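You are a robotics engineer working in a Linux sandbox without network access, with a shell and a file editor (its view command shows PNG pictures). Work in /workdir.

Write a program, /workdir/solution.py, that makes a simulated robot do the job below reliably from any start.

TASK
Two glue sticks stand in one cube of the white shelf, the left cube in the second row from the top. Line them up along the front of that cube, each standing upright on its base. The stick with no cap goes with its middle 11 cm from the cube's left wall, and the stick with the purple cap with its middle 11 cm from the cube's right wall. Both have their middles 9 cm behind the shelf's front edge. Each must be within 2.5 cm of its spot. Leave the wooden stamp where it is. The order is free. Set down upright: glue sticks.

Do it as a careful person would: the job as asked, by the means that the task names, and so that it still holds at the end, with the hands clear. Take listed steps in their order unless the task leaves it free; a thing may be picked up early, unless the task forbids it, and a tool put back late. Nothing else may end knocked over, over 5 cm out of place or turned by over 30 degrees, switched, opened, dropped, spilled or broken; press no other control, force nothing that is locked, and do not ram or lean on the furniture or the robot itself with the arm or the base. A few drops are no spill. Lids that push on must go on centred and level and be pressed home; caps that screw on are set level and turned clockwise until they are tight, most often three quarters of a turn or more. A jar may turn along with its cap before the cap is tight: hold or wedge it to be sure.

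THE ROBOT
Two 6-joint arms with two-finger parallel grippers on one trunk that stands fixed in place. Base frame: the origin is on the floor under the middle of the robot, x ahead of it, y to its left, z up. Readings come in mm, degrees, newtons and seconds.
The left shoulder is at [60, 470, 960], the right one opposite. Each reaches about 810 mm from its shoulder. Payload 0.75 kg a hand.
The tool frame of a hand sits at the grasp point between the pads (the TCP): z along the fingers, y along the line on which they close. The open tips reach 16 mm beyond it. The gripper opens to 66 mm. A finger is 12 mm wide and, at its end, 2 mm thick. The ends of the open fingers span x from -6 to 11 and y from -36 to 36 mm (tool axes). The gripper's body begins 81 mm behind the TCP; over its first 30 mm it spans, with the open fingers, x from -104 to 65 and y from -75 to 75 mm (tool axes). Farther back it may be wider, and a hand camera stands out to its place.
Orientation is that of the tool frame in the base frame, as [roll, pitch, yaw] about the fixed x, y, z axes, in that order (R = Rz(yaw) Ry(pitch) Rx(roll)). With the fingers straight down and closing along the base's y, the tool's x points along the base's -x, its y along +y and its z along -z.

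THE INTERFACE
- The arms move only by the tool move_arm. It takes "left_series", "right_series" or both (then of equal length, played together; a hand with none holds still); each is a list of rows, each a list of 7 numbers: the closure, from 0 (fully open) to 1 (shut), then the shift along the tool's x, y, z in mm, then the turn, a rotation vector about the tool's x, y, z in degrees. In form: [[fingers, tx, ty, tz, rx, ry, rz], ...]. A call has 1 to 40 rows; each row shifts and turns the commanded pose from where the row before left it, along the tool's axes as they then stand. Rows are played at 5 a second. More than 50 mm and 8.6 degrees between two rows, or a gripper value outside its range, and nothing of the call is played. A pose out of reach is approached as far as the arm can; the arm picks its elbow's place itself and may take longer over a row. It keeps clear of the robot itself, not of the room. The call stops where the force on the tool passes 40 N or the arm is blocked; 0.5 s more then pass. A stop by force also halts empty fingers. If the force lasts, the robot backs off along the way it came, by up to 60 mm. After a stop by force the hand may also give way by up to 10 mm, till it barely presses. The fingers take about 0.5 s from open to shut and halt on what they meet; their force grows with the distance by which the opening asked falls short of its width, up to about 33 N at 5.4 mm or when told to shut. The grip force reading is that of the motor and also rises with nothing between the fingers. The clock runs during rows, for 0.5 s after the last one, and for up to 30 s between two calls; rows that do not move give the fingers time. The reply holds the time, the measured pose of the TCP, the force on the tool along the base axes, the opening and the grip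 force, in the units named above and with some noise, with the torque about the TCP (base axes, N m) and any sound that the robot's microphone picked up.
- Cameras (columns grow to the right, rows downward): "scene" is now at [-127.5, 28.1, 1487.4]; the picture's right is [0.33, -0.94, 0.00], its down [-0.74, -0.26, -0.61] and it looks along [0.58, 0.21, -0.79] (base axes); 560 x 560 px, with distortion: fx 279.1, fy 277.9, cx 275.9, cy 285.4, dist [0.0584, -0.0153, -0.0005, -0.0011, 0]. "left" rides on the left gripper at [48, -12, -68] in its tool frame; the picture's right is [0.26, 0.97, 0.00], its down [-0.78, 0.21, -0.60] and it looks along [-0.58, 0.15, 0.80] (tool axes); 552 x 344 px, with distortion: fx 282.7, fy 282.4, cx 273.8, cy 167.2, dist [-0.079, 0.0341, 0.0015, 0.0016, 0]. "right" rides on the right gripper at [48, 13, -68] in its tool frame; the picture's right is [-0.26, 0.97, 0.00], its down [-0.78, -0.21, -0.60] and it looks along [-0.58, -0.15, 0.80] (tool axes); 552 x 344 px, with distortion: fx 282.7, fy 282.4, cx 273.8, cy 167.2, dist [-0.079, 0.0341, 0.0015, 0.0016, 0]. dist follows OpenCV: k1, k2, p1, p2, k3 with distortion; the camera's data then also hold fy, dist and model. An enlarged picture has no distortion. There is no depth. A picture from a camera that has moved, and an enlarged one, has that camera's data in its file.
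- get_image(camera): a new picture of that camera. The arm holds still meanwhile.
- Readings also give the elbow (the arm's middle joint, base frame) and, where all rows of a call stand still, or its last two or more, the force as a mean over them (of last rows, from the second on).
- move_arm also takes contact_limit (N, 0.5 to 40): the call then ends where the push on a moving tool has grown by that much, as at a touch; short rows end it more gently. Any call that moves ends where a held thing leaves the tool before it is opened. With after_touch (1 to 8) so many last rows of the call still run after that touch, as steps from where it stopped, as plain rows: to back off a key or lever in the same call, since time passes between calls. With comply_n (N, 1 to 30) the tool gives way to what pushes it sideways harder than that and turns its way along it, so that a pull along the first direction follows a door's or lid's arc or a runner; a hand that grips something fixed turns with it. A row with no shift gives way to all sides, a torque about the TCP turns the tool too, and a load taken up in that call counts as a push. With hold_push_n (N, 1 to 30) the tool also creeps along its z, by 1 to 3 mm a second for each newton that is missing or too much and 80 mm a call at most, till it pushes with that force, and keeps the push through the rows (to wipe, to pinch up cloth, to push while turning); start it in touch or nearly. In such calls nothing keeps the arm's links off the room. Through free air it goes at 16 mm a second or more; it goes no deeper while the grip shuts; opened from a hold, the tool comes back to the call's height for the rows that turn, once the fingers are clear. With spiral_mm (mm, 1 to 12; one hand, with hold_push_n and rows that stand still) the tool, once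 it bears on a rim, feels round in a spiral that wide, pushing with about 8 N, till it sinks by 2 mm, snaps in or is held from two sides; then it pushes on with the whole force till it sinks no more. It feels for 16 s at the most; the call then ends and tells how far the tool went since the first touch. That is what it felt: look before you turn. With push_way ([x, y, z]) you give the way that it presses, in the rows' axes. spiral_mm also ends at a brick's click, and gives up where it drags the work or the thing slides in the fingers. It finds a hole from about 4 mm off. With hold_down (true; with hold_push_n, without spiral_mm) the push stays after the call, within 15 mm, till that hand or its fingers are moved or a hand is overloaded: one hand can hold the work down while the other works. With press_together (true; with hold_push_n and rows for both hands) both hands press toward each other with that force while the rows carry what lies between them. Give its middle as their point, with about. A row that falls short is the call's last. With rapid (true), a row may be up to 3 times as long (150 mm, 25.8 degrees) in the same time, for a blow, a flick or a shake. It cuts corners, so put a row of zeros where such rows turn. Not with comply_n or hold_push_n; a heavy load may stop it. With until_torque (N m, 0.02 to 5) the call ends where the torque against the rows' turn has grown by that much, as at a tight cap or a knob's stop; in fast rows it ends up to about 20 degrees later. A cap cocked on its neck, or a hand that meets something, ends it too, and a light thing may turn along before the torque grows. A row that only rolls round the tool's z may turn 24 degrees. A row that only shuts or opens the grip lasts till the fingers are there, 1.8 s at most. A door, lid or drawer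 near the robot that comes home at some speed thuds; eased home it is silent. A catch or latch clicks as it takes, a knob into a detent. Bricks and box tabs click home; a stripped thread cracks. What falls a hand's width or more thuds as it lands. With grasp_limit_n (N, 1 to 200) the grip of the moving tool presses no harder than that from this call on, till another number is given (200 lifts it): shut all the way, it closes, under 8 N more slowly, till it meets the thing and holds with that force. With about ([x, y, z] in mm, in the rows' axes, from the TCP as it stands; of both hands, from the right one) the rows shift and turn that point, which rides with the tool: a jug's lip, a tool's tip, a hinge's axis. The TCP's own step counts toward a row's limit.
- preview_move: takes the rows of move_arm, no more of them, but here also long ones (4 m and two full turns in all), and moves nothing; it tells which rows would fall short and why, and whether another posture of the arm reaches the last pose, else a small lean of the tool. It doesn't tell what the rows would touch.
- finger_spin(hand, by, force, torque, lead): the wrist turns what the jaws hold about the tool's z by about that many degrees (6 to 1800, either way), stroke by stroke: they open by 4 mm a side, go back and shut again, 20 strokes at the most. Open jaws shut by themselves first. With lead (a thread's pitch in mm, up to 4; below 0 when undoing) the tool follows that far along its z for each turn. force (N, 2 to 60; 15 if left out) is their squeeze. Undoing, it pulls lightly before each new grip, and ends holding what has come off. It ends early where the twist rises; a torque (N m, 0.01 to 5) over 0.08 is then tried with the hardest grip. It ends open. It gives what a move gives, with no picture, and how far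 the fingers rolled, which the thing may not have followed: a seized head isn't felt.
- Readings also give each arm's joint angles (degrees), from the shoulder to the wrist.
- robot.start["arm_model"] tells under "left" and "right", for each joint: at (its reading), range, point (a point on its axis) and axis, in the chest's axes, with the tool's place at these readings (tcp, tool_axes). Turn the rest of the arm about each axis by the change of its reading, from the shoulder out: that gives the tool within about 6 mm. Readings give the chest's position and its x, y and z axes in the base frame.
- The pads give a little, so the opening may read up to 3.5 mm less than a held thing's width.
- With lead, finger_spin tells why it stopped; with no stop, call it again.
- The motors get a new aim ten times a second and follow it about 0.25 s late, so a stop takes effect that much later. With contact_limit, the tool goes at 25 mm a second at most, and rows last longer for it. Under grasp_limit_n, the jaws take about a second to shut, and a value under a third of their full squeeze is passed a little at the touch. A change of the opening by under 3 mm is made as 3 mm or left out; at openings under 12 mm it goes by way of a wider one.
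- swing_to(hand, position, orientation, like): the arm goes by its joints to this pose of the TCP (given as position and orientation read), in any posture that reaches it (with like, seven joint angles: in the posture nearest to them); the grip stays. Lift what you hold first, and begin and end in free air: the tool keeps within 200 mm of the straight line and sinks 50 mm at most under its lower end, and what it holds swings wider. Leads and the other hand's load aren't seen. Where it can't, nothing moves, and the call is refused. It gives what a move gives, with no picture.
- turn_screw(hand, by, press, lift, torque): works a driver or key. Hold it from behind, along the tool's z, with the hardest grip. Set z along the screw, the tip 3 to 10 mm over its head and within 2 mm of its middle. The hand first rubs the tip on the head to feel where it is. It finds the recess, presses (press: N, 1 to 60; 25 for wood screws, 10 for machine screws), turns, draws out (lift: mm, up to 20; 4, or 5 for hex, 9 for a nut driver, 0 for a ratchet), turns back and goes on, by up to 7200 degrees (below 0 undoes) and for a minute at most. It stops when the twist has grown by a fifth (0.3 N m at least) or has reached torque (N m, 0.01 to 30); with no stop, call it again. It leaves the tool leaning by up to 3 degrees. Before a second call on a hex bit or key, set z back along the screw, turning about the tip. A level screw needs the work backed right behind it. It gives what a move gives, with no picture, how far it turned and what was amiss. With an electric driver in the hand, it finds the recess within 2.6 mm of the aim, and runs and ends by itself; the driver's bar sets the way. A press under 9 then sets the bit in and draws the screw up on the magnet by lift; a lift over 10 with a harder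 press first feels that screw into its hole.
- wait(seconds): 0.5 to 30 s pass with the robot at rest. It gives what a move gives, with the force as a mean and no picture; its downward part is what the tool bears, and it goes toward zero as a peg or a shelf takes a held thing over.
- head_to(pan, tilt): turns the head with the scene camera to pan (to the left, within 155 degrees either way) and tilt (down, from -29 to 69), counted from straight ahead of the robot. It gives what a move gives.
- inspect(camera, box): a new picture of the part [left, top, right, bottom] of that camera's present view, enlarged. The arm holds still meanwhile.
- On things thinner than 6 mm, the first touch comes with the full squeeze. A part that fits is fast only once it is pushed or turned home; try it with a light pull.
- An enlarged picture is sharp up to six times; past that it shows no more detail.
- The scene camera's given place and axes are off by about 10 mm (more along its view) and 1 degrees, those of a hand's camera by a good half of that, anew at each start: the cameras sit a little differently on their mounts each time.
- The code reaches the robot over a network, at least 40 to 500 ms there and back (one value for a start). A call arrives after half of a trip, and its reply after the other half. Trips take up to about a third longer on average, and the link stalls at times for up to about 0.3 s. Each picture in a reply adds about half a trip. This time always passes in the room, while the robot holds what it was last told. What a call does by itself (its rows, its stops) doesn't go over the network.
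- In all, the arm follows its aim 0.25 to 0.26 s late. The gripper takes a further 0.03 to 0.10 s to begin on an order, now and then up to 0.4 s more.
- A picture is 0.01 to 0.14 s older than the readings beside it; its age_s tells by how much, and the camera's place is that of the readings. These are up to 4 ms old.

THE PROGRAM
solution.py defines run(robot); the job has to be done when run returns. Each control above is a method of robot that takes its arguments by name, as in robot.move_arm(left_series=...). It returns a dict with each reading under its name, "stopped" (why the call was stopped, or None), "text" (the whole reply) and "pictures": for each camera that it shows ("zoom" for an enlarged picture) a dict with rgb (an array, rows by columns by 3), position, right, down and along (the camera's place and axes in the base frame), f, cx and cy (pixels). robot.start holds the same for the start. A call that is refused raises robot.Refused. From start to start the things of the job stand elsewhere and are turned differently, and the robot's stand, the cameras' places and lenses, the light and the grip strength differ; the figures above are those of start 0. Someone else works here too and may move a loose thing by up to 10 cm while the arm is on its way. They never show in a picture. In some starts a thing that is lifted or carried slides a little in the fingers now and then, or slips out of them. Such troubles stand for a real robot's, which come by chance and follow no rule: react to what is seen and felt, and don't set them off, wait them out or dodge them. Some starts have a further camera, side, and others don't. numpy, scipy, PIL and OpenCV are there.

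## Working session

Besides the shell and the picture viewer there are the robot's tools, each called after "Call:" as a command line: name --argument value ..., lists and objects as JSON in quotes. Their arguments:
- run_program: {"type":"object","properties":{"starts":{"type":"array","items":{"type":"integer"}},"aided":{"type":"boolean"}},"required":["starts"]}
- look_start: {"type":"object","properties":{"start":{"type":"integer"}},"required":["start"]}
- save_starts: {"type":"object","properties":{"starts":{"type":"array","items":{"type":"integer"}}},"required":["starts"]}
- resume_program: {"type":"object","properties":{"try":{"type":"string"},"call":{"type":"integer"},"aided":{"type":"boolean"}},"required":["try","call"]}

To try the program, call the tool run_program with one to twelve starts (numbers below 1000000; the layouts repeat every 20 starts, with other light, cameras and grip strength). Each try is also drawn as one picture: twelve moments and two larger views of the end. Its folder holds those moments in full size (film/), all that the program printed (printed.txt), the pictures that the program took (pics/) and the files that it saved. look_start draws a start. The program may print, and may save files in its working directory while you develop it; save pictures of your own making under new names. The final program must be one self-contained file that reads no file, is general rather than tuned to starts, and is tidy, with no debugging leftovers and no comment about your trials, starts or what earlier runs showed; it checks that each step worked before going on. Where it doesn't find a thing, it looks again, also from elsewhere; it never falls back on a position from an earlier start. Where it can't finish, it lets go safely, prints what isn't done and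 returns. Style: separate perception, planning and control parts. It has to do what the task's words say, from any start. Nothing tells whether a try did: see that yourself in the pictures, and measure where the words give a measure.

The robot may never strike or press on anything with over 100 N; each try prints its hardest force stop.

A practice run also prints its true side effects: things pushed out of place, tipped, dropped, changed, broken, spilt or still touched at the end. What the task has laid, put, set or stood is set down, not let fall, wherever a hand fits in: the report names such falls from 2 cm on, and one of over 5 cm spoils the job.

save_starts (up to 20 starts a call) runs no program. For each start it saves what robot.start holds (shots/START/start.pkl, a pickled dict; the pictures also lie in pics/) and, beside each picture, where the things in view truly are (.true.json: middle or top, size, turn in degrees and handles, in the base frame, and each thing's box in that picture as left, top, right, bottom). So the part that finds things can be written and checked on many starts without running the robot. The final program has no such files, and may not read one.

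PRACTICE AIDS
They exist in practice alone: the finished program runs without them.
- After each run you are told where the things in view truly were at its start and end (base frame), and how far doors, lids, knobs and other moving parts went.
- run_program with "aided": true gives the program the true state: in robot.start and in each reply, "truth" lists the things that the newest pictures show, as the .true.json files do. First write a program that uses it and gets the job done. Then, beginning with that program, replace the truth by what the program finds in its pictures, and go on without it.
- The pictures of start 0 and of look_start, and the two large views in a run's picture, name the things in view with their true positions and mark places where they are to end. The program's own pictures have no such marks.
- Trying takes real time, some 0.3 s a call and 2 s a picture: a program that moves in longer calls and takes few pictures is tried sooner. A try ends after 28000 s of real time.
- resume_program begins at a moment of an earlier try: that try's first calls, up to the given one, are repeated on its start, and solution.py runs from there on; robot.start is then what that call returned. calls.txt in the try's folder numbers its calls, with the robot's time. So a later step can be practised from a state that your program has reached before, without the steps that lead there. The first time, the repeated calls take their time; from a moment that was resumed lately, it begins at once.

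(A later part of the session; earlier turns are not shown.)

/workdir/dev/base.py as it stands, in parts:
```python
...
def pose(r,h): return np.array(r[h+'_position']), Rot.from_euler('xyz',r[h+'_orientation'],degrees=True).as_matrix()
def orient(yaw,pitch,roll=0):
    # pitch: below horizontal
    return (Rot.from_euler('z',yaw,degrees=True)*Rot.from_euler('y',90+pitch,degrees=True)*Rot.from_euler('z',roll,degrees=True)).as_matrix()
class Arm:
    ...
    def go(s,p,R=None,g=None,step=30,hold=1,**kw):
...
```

View /workdir/runs/002_start3/film.png

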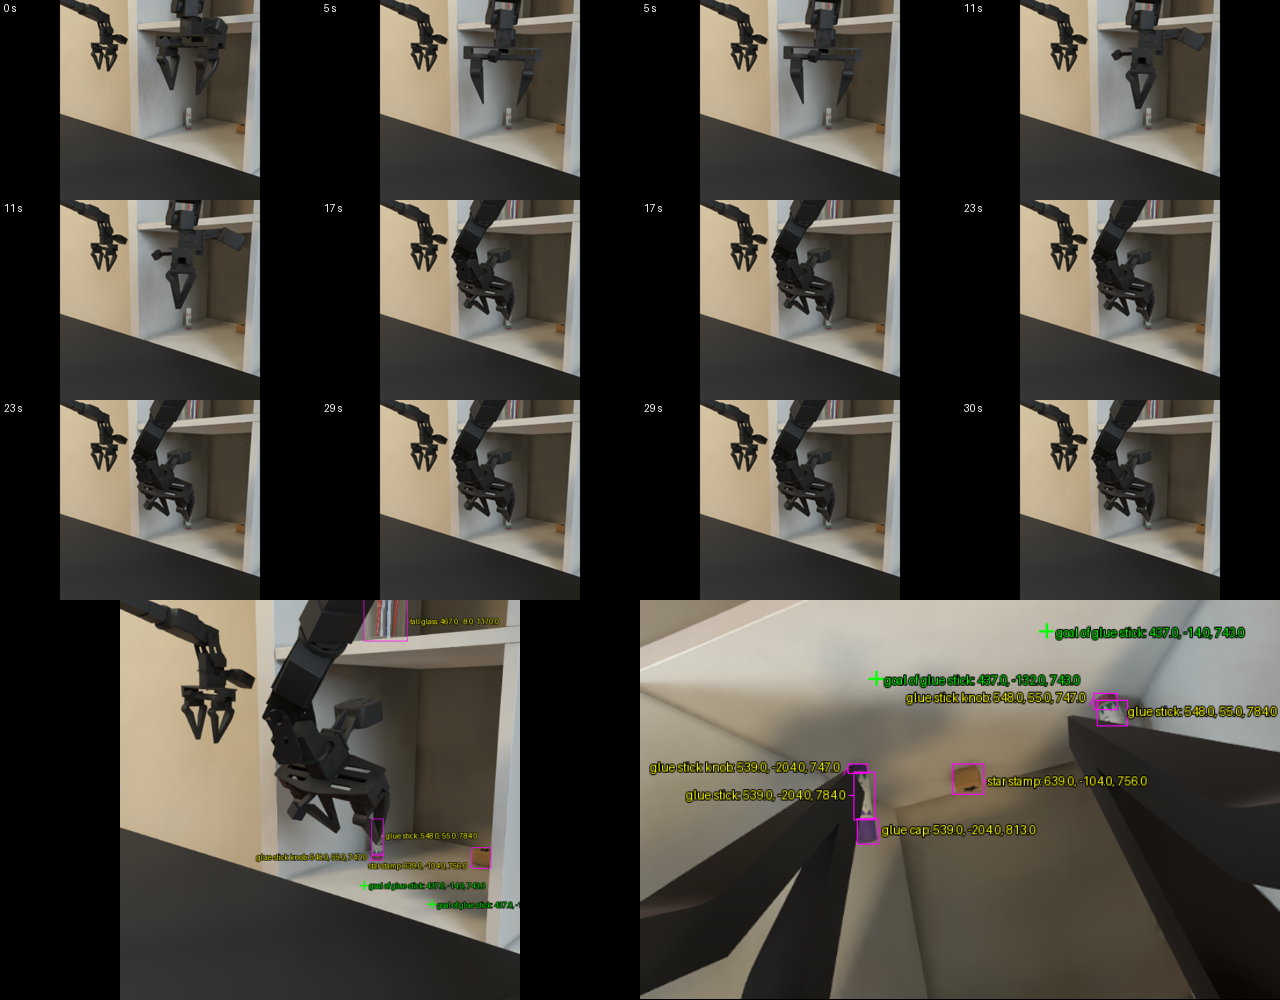

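```bash
cd /workdir/runs/002_start3/pics; python3 -c "
from PIL import Image
W=Image.new('RGB',(560*3,560+350*2))
for k,n in enumerate(['007_zoom','009_zoom','013_zoom']): W.paste(Image.open(n+'.png'),(560*k,0))
for k,n in enumerate(['010_right','015_right','016_zoom','017_zoom','019_right']): W.paste(Image.open(n+'.png').rotate(180),(560*(k%3),560+350*(k//3)))
W.save('/workdir/pics/t.png')"; cat 016_zoom.json 017_zoom.json 015_right.json
```

```text
{"position": [181.2, -64.1, 1000.4], "right": [0.2495, 0.9645, 0.0863], "down": [0.528, -0.2102, 0.8228], "along": [0.8117, -0.1598, -0.5618], "f": 269.8, "cx": 275.2, "cy": 169.4, "age_s": 0.054}{"position": [181.2, -64.1, 1000.5], "right": [0.2495, 0.9645, 0.0864], "down": [0.5279, -0.2103, 0.8228], "along": [0.8117, -0.1597, -0.5617], "f": 480.3, "cx": 272.5, "cy": 165.2, "age_s": 0.044}{"position": [181.2, -64.1, 1000.4], "right": [0.2495, 0.9645, 0.0862], "down": [0.528, -0.2102, 0.8228], "along": [0.8117, -0.1599, -0.5618], "f": 282.7, "cx": 273.8, "cy": 167.2, "fy": 282.4, "dist": [-0.079, 0.0341, 0.0015, 0.0016, 0], "model": "radial", "age_s": 0.03}
```

View /workdir/pics/t.png

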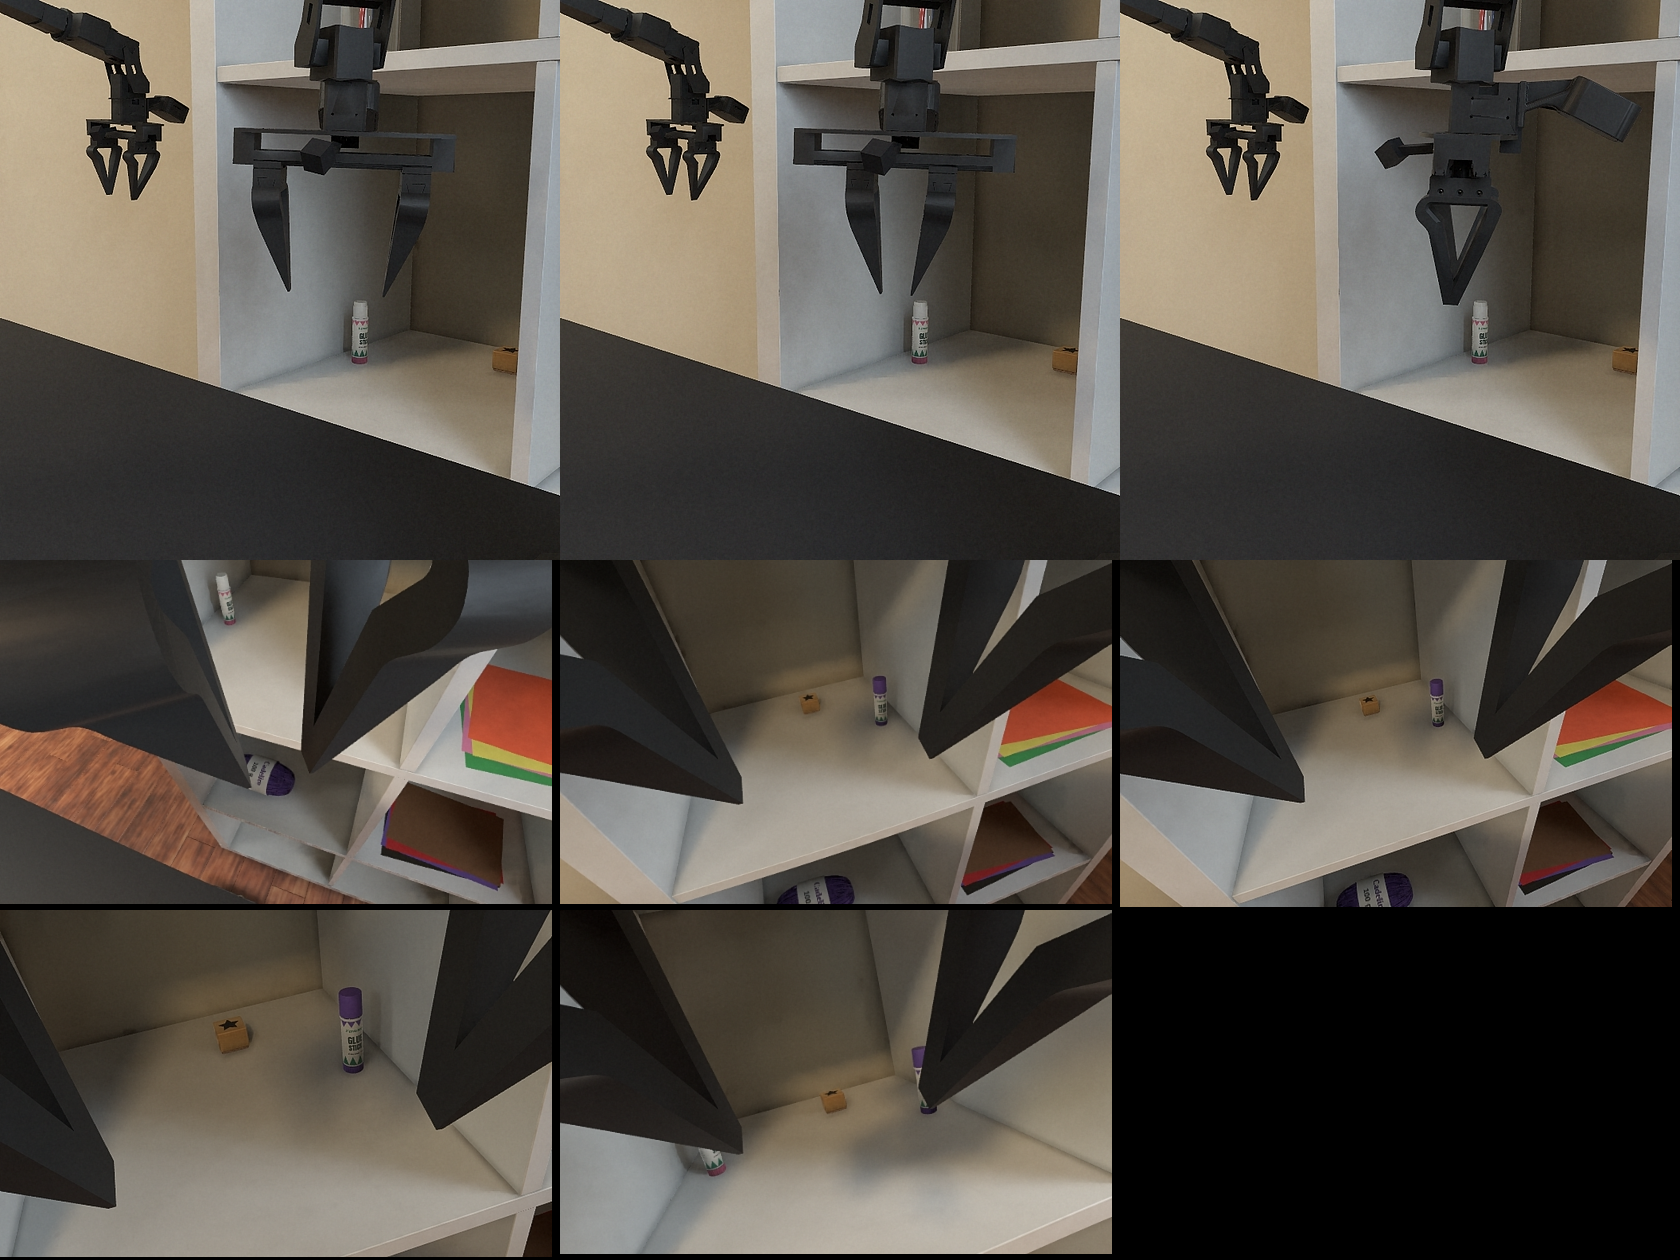

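```bash
cd /workdir; cat dev/base.py > solution.py; cat >> solution.py <<'E'
def run(robot):
    a=Arm(robot,'right'); out=[]
    sc=robot.start['pictures']['scene']
    def shot(name,pt,half):
        p,R=pose(a.last,'right'); w=p+R@np.array(pt,float)-sc['position']; z=w@sc['along']
        u=sc['cx']+sc['f']*(w@sc['right'])/z; v=sc['cy']+sc['f']*(w@sc['down'])/z; h=half*sc['f']/z
        r=robot.inspect(camera='scene',box=[int(max(0,u-h)),int(max(0,v-h)),int(min(560,u+h)),int(min(560,v+h))])
        out.append((name,{k:v for k,v in a.last.items() if k!='pictures'},r['pictures']['zoom']))
    P=np.array([150,-160,920.]); yaw=np.degrees(np.arctan2(P[1]-sc['position'][1],P[0]-sc['position'][0]))
    a.go(P,orient(yaw,90),hold=3); shot('front',[0,0,-110],150)
    a.go(P,orient(yaw-90,90),hold=3); shot('side',[0,0,-110],150)
    P[2]=1000
    a.go(P,orient(yaw-90,90),hold=3); shot('side2',[0,0,-35],60); shot('side3',[0,0,0],30)
    a.go(P,orient(yaw,90),hold=3); shot('front2',[0,0,-35],80)
    a.go(P,g=0.7,hold=4); shot('front3',[0,0,-35],60);shot('front4',[0,0,0],30)
    a.go(P,g=1,hold=4); shot('front5',[0,0,0],30)
    for g in (0.9,0.8,0.6,0.5,0.4,0.2,0): a.go(P,g=g,hold=3)
    pickle.dump(out,open('out.pkl','wb'))
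E
```

```text
(no output)
```

Call:
run_program --starts '[3]'

```text
start 3: the program ran to its end; ended at 28 s after 21 calls; force stops 0; side effects: none; picture: runs/003_start3/film.png
truly, at the start (base frame, mm): glue stick middle [548.0, 55.0, 784.0], turned -12.0 degrees; second left craft shelf cube top [539.0, -73.0, 743.0], turned -90.0 degrees; glue stick middle [539.0, -204.0, 784.0], turned -90.0 degrees; glue cap middle [539.0, -204.0, 813.0], turned -90.0 degrees; tall glass middle [467.0, -8.0, 1170.0], turned -84.0 degrees; glue stick knob middle [539.0, -204.0, 747.0], turned to -0.0 degrees (shut 0.0, open 1800.0); food box middle [439.0, -428.0, 1126.0], turned -90.0 degrees; lid middle [439.0, -428.0, 1155.0], turned -90.0 degrees; art brush middle [475.0, -28.0, 1222.0], turned -67.0 degrees; construction paper middle [454.0, -420.0, 743.0], its own corners [[372.0, -310.0, 743.0], [384.0, -538.0, 743.0], [536.0, -531.0, 743.0], [524.0, -302.0, 743.0]], 100% lying open; construction paper middle [461.0, -425.0, 743.0], its own corners [[393.0, -305.0, 743.0], [377.0, -534.0, 743.0], [529.0, -545.0, 743.0], [545.0, -316.0, 743.0]], 100% lying open; glue middle [548.0, 55.0, 811.0], slid to 8.0 (shut 0.0, open 20.0); art brush middle [480.0, 7.0, 1220.0], turned 11.0 degrees; art brush middle [489.0, -3.0, 1222.0], turned 13.0 degrees; construction paper middle [468.0, -430.0, 744.0], its own corners [[390.0, -317.0, 744.0], [394.0, -546.0, 744.0], [546.0, -543.0, 744.0], [542.0, -314.0, 744.0]], 100% lying open; construction paper middle [475.0, -435.0, 744.0], its own corners [[414.0, -312.0, 744.0], [385.0, -540.0, 744.0], [536.0, -558.0, 744.0], [564.0, -330.0, 744.0]], 100% lying open
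truly, at the end (base frame, mm): glue stick middle [548.0, 55.0, 784.0], turned -12.0 degrees; second left craft shelf cube top [539.0, -73.0, 743.0], turned -90.0 degrees; tall glass middle [467.0, -8.0, 1170.0], turned -84.0 degrees; food box middle [439.0, -428.0, 1126.0], turned -90.0 degrees; art brush middle [475.0, -28.0, 1222.0], turned -67.0 degrees; lid middle [439.0, -428.0, 1155.0], turned -90.0 degrees; glue middle [548.0, 55.0, 811.0], slid to 8.0 (shut 0.0, open 20.0); art brush middle [480.0, 7.0, 1220.0], turned 11.0 degrees; art brush middle [489.0, -3.0, 1222.0], turned 13.0 degrees
truly, parts that move: glue stick knob turns from 0 (shut) to 1800 (open) degrees: -0 at the start, -0 to -0 on the way, -0 at the end; glue slides from 0 (shut) to 20 (open) mm: 8 at the start, 8 to 8 on the way, 8 at the end
right t 2.6 cmd [ 150. -160.  920.] err [ 1.1  1.  -3.1] rot [-0.7 -0.1 -0.1] F [4.6, 13.3, 0.9] q [73.9, 0.6, 0.0, 117.8, -0.3, 62.3, 31.3] w 66.0 None []
right t 6.5 cmd [ 150. -160.  920.] err [ 0.6 -0.1 -4.2] rot [-0.7 -0.1  0.2] F [2.9, 10.7, -0.8] q [73.9, 0.5, 0.0, 118.1, -0.3, 62.0, 121.1] w 66.0 None []
right t 8.3 cmd [ 150. -160. 1000.] err [-0.3 -1.6 -8.6] rot [-1.3  0.   0.2] F [-0.9, -0.4, -10.1] q [74.0, -4.8, 0.0, 108.8, -0.3, 77.2, 121.1] w 66.0 None []
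right t 12.3 cmd [ 150. -160. 1000.] err [-0.2 -1.  -6.4] rot [-1.1  0.  -0. ] F [2.5, 3.4, -5.1] q [73.9, -4.9, 0.0, 108.5, -0.2, 77.5, 31.2] w 66.0 None []
right t 14.2 cmd [ 150. -160. 1000.] err [ 0.3 -0.9 -6. ] rot [-1.1 -0.  -0. ] F [2.2, 5.8, -1.7] q [73.9, -4.9, 0.0, 108.4, -0.3, 77.5, 31.2] w 20.5 None []
right t 16.1 cmd [ 150. -160. 1000.] err [ 0.2 -0.9 -5.5] rot [-1.  -0.1 -0. ] F [1.3, 2.1, -5.6] q [73.9, -4.9, 0.0, 108.4, -0.3, 77.5, 31.2] w 0.0 None []
right t 18.6 cmd [ 150. -160. 1000.] err [ 0.1 -0.9 -5.5] rot [-1.  -0.1  0.1] F [1.6, 2.3, 1.3] q [74.0, -5.0, 0.0, 108.4, -0.4, 77.5, 31.2] w 6.0 None []
right t 20.2 cmd [ 150. -160. 1000.] err [ 0.  -0.9 -5.6] rot [-1.  -0.1  0.1] F [1.8, 1.4, 1.9] q [74.0, -5.0, 0.0, 108.4, -0.4, 77.5, 31.2] w 13.0 None []
right t 21.8 cmd [ 150. -160. 1000.] err [ 0.  -0.9 -5.7] rot [-1.  -0.1  0.1] F [1.9, 2.0, 2.2] q [74.0, -5.0, 0.0, 108.5, -0.4, 77.5, 31.2] w 26.0 None []
right t 23.4 cmd [ 150. -160. 1000.] err [-0.1 -1.  -5.8] rot [-1.  -0.1  0.1] F [1.4, 0.8, 1.8] q [74.0, -5.0, 0.0, 108.5, -0.4, 77.4, 31.2] w 33.0 None []
right t 24.9 cmd [ 150. -160. 1000.] err [-0.1 -1.  -5.8] rot [-1.  -0.1  0.1] F [1.8, 1.8, 1.1] q [74.0, -5.0, 0.0, 108.5, -0.4, 77.4, 31.2] w 40.0 None []
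right t 26.5 cmd [ 150. -160. 1000.] err [-0.2 -1.  -5.9] rot [-1.  -0.1  0.1] F [1.8, 1.2, 1.8] q [74.0, -5.0, 0.0, 108.5, -0.4, 77.4, 31.2] w 53.0 None []
right t 28.1 cmd [ 150. -160. 1000.] err [-0.3 -1.  -6. ] rot [-1.  -0.1  0.1] F [2.1, 1.4, 3.0] q [74.0, -5.0, 0.0, 108.5, -0.4, 77.4, 31.2] w 66.0 None []
```

```bash
cd /workdir; ls runs/003_start3; cat > /tmp/g.py <<'E'
import sys; sys.path.insert(0,'dev')
from base import *
import cv2
out=pickle.load(open('runs/003_start3/out.pkl','rb'))
ims=[]
for name,r,c in out:
    p,R=pose(r,'right'); S=1.6
    im=cv2.resize((255*(c['rgb']/255.)**0.6).astype(np.uint8),None,fx=S,fy=S,interpolation=cv2.INTER_CUBIC)
    def pr(q):
        w=p+R@np.array(q,float)-c['position']; z=w@c['along']
        return int(S*(c['cx']+c['f']*(w@c['right'])/z)),int(S*(c['cy']+c['f']*(w@c['down'])/z))
    st=20 if name in('front','side') else 10
    ax=1 if name.startswith('front') else 0
    def P(a,z):
        q=[0,0,z];q[ax]=a;return pr(q)
    for a in range(-140,141,st):
        cv2.line(im,P(a,-260),P(a,40),(255,0,0) if a==0 else (0,200,0),1); cv2.putText(im,str(a),P(a,24),0,0.4,(255,255,0))
    for z in range(-260,41,st):
        cv2.line(im,P(-140,z),P(140,z),(255,0,0) if z==0 else (0,200,0),1); cv2.putText(im,str(z),P(0,z),0,0.4,(255,255,0))
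    ims.append(im)
cv2.imwrite('pics/t.png',np.hstack(ims[:2])[...,::-1])
cv2.imwrite('pics/t2.png',np.vstack([np.hstack([ims[2],ims[3]]),np.hstack([ims[5],ims[6]])])[...,::-1])
E
python3 /tmp/g.py
```

```text
calls.txt
film
film.png
out.pkl
pics
printed.txt
solution.py
```

View /workdir/pics/t.png

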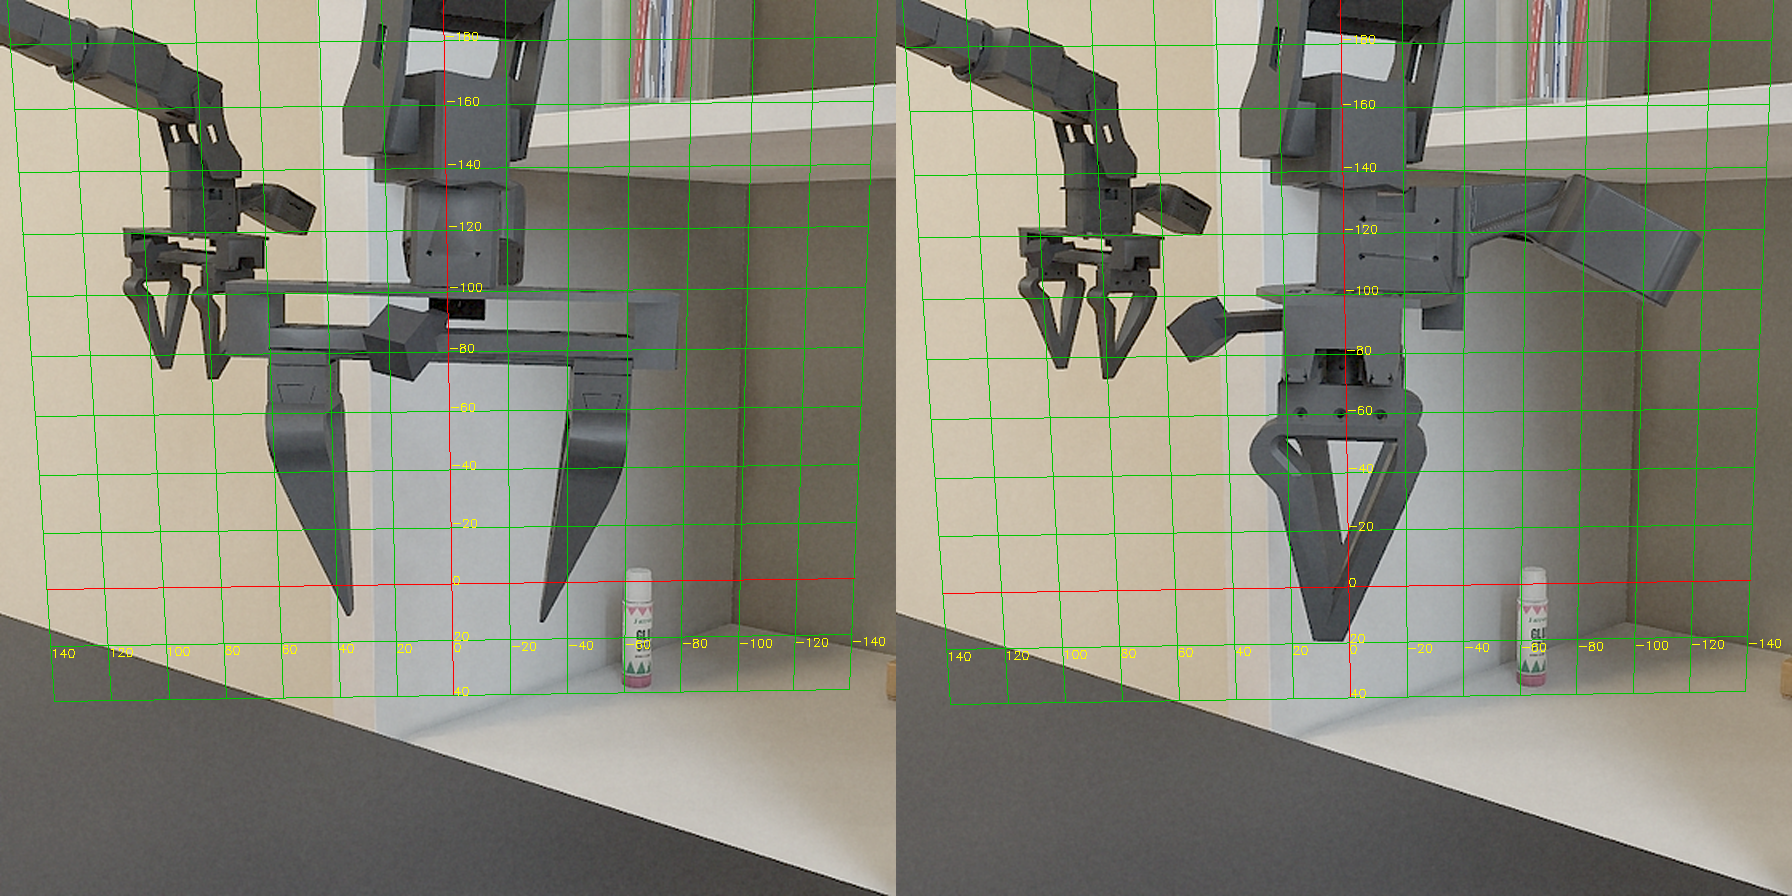

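View /workdir/pics/t2.png

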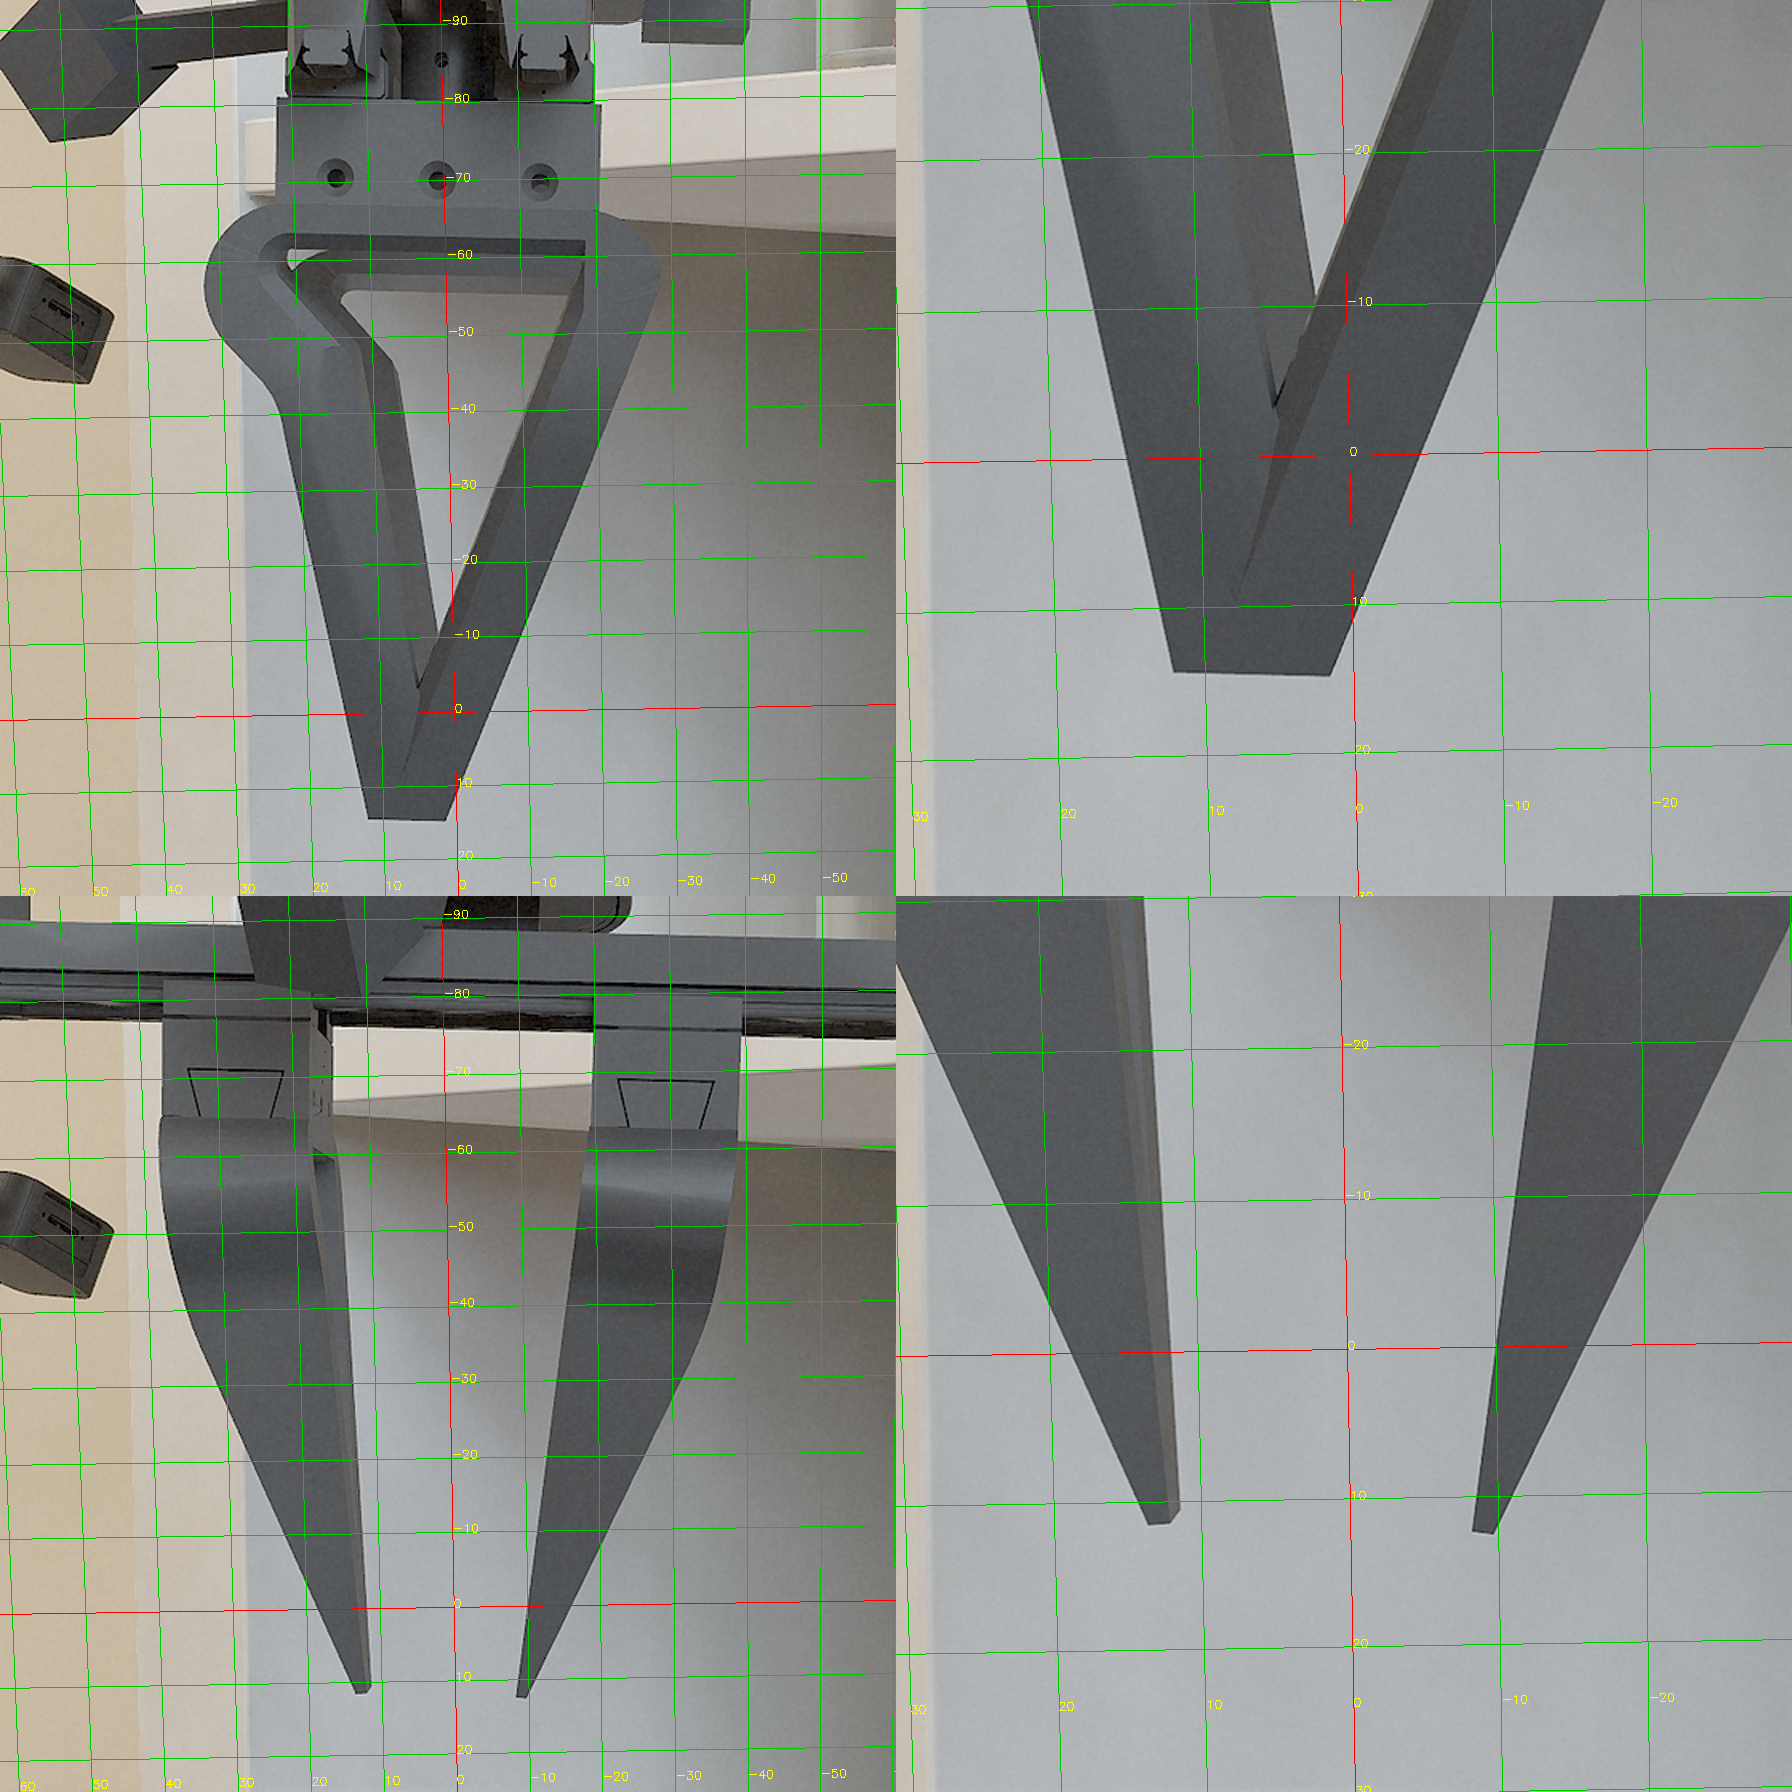

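```bash
cd /workdir; cat > /tmp/o.py <<'E'
import sys; sys.path.insert(0,'dev')
from base import *
import cv2,json
def proj(c,P):
    w=np.atleast_2d(P)-c['position']; z=w@c['along']; x=w@c['right']/z; y=w@c['down']/z
    k1,k2,p1,p2,k3=c.get('dist',np.zeros(5)); r2=x*x+y*y; f=1+k1*r2+k2*r2*r2
    return np.c_[c['cx']+c['f']*(x*f+2*p1*x*y+p2*(r2+2*x*x)), c['cy']+c.get('fy',c['f'])*(y*f+p1*(r2+2*y*y)+2*p2*x*y)],(z>10)&(r2<2.5)
ims=[]
for i,cam in ((2,'side'),(3,'scene'),(7,'scene'),(6,'scene'),(13,'side'),(1,'scene')):
    s=pickle.load(open(f'shots/{i}/start.pkl','rb')); c=s['pictures'][cam]
    t=[o for o in json.load(open(f'shots/{i}/pics/000_scene.true.json'))['things'] if 'cube' in o['name']][0]['top']
    X=t[0]-192;Y=t[1]; L=[]
    for y in (168.7+38,168.7,-168.7,-184.7,-522,-560): L.append(([X,Y+y,0],[X,Y+y,1470]))
    for z in (374.5,390.5,727,743,1079.5,1095.5,1432,1470): L.append(([X,Y+206,z],[X,Y-560,z]))
    for y in (168.7,-168.7):
        L.append(([X,Y+y,743],[X+385,Y+y,743]));L.append(([X+385,Y+y,743],[X+385,Y+y,1080]))
    L.append(([X+385,Y+168.7,743],[X+385,Y-168.7,743]))
    L.append(([160,-600,833],[160,600,833]))
    im=c['rgb'].copy()
    for a,b in L:
        uv,ok=proj(c,np.linspace(a,b,60))
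        for u in uv[ok]:
            if abs(u).max()<2000: cv2.circle(im,(int(round(u[0])),int(round(u[1]))),1,(255,0,0),-1)
    ims.append(im)
cv2.imwrite('pics/t.png',np.vstack([np.hstack(ims[:3]),np.hstack(ims[3:])])[...,::-1])
E
python3 /tmp/o.py
```

```text
Traceback (most recent call last):
  File "/tmp/o.py", line 25, in <module>
    cv2.imwrite('pics/t.png',np.vstack([np.hstack(ims[:3]),np.hstack(ims[3:])])[...,::-1])
                                        ~~~~~~~~~^^^^^^^^^
ValueError: all the input array dimensions except for the concatenation axis must match exactly, but along dimension 0, the array at index 0 has size 416 and the array at index 1 has size 560
```

View /workdir/pics/t.png

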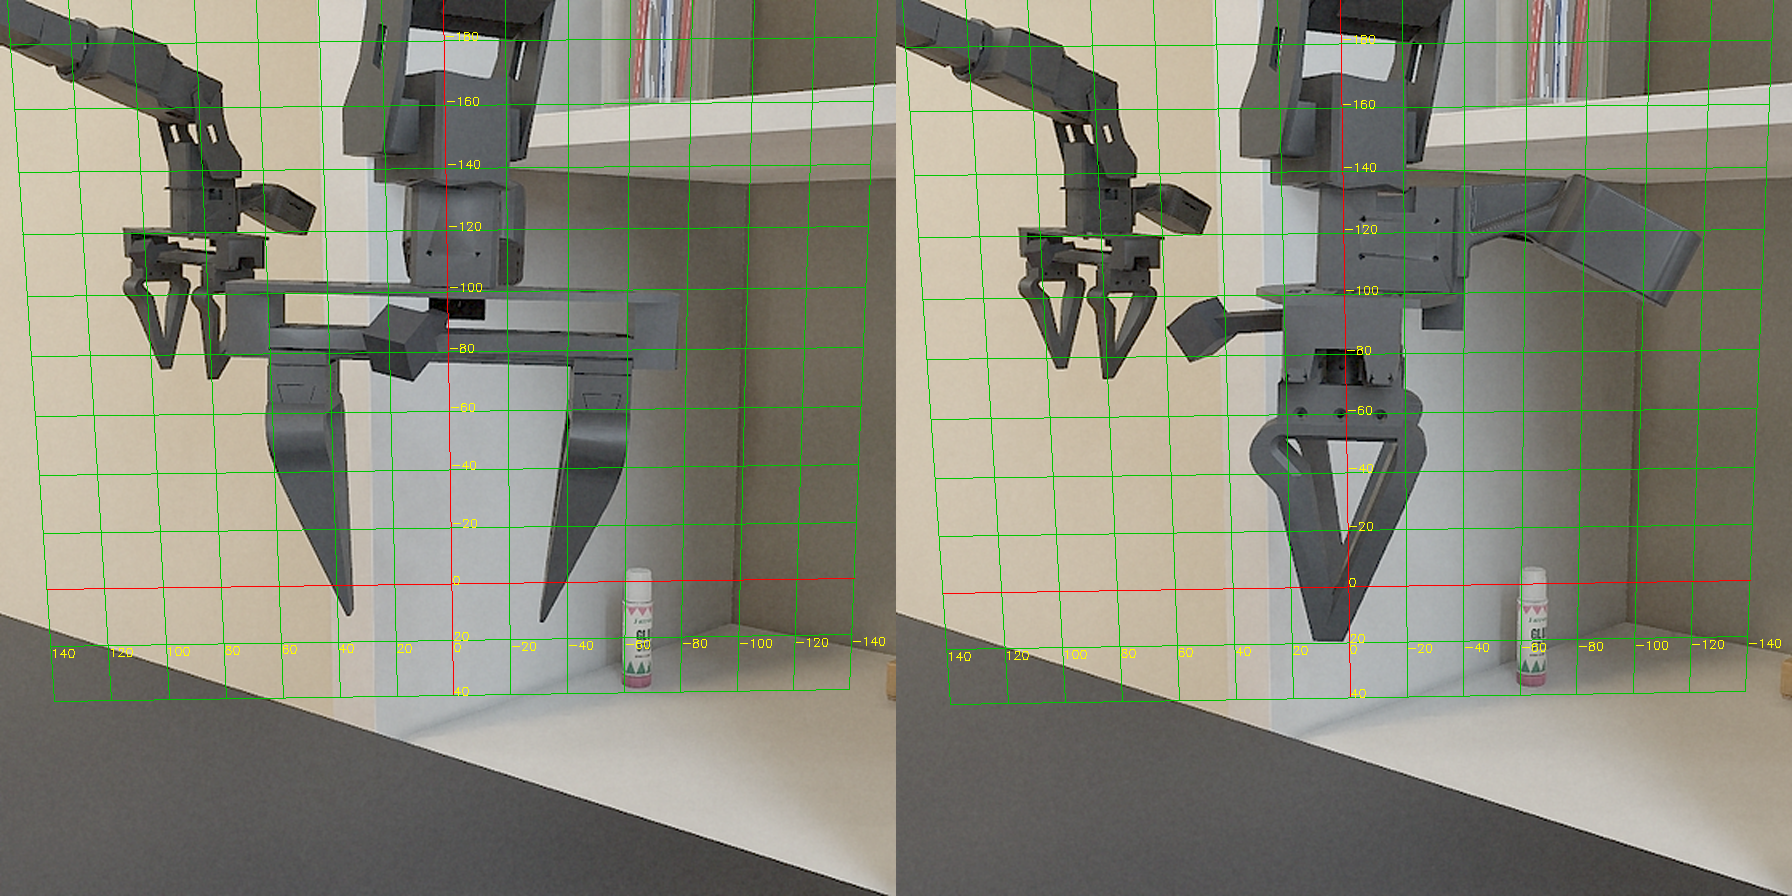

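```bash
cd /workdir; cat > dev/viz.py <<'E'
import numpy as np, cv2
def montage(ims,cols,path='/workdir/pics/t.png'):
    h=max(i.shape[0] for i in ims); w=max(i.shape[1] for i in ims); rows=-(-len(ims)//cols)
    W=np.zeros((h*rows,w*cols,3),np.uint8)
    for k,i in enumerate(ims):
        if i.ndim==2: i=np.dstack([i]*3)
        W[h*(k//cols):h*(k//cols)+i.shape[0],w*(k%cols):w*(k%cols)+i.shape[1]]=i
    cv2.imwrite(path,W[...,::-1])
E
sed -i '$d' /tmp/o.py; echo "from viz import *; montage(ims,3)" >> /tmp/o.py; python3 /tmp/o.py
```

```text
(no output)
```

View /workdir/pics/t.png

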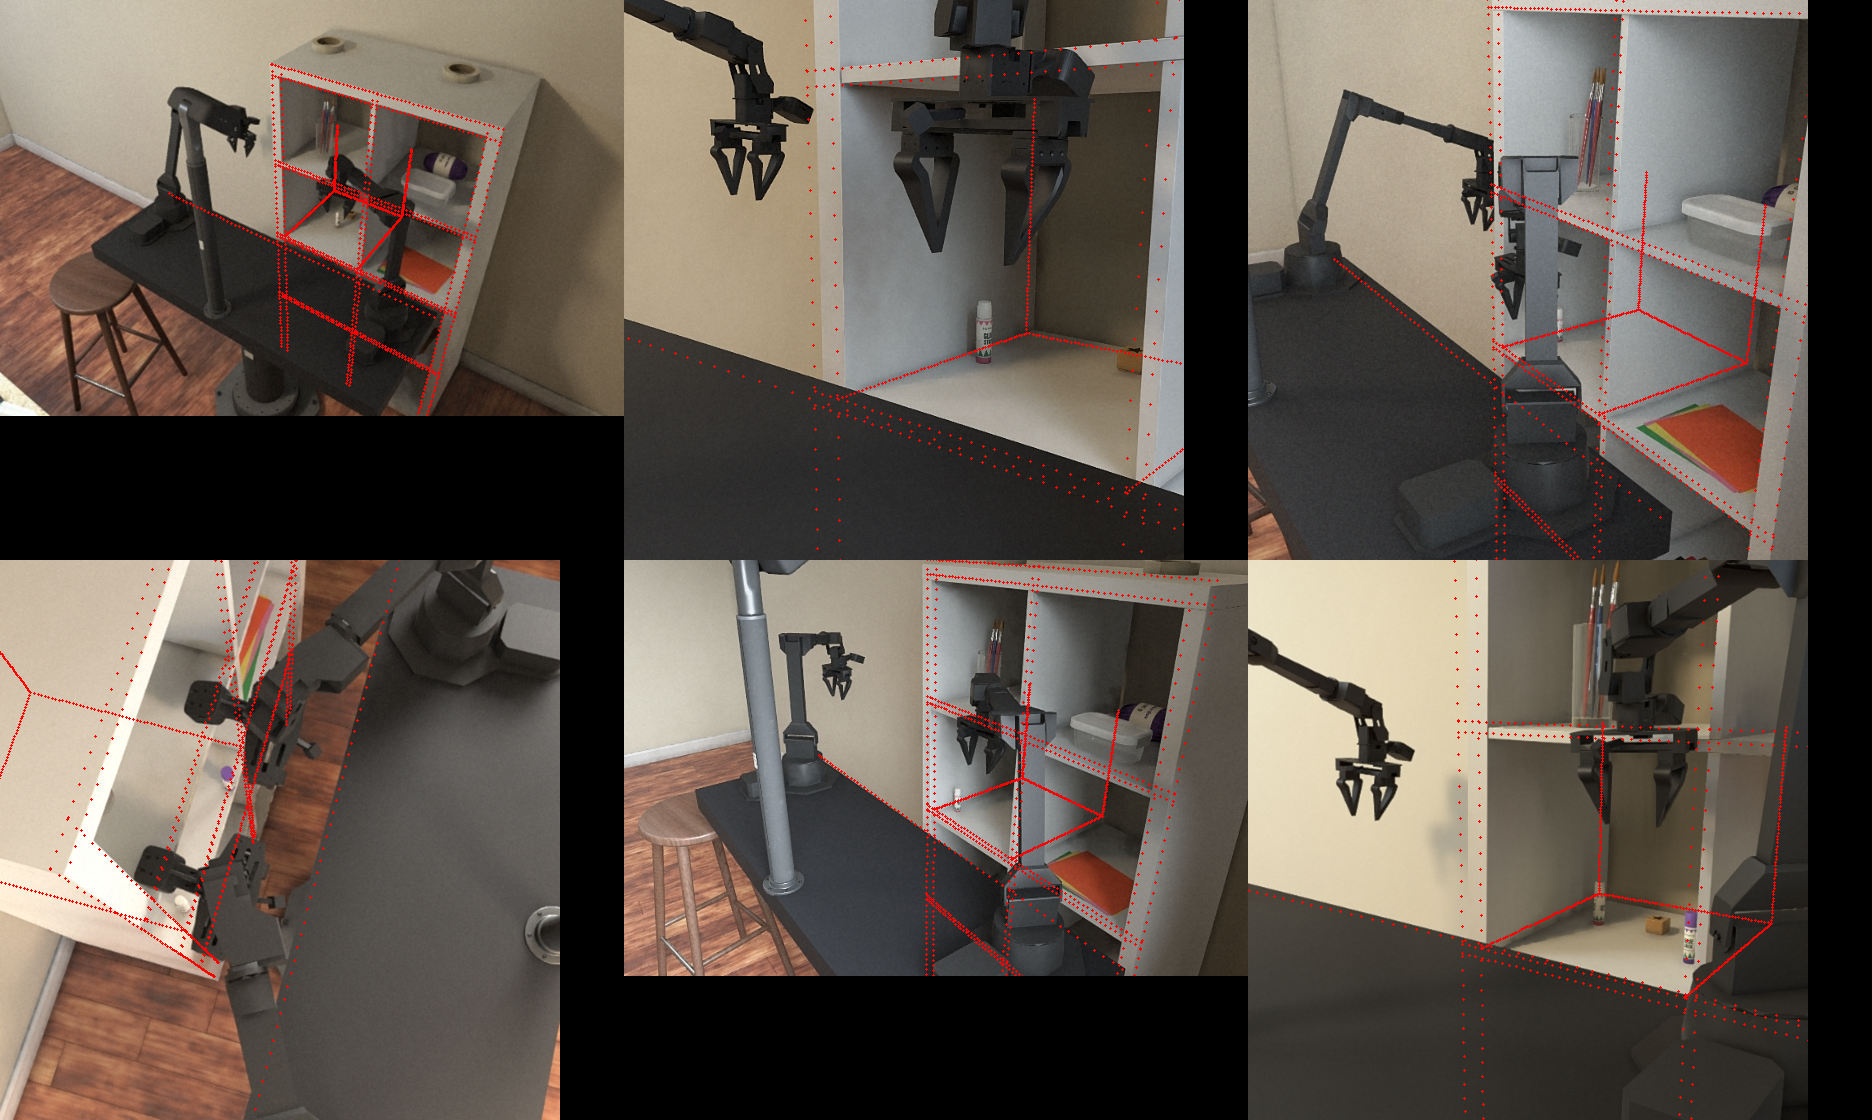

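```bash
cd /workdir; cat dev/base.py > solution.py; cat >> solution.py <<'E'
def run(robot):
    import io, contextlib
    T=[o for o in robot.start['truth'] if 'cube' in o['name']][0]['top']; X=T[0]-192; Y=T[1]
    arms={h:Arm(robot,h) for h in ('left','right')}; out=[]; truth={}
    buf=io.StringIO()
    with contextlib.redirect_stdout(buf):
        mid=[h for h in arms if abs(arms[h].p[1])<400]
        for h in mid: a=arms[h]; a.go([150,a.p[1],a.p[2]])
        work=min(mid,key=lambda h:abs(arms[h].p[1]-Y)) if Y>0 else 'right'
        for h in mid:
            if h!=work:
                s=1 if h=='left' else -1; arms[h].go([130,s*260,980],orient(-s*0,90))
        a=arms[work]; s=1 if work=='right' else -1
        def shot(name):
            r=robot.get_image(camera=work)
            out.append((name,work,{k:v for k,v in a.last.items() if k not in('pictures','truth')},r['pictures'][work]))
            for o in r['truth']:
                if o['name']=='glue stick knob': truth['open' if o['now']>100 else 'capped']=o['centre']
                if 'stamp' in o['name']: truth['stamp']=o['centre']
        a.go([X-220,Y,1000],orient(0,52),hold=2); shot('far')
        r=robot.inspect(camera=work,box=[126,0,426,190]); out.append(('farzoom',work,out[-1][2],r['pictures']['zoom']))
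        a.go([X-150,Y-s*70,960],orient(s*20,62),hold=2); shot('mid1')
        a.go([X-130,Y+s*50,960],orient(-s*8,62),hold=2); shot('mid2')
        a.go([X-60,Y,900],orient(0,65),hold=2); shot('near')
        a.go([X+30,Y,870],orient(0,45),g=0.35,hold=2); shot('in1')
        a.go([X+60,Y+s*40,865],orient(s*40,65),hold=2); shot('in2')
        a.go([X+60,Y-s*30,865],orient(-s*20,45),hold=2); shot('in3')
        a.go([X-60,Y,900],orient(0,65),g=0.7,hold=2); shot('near2')
    pickle.dump(dict(out=out,truth=truth,X=X,Y=Y,log=buf.getvalue()),open('out.pkl','wb'))
    print(X,Y,truth)
E
```

```text
(no output)
```

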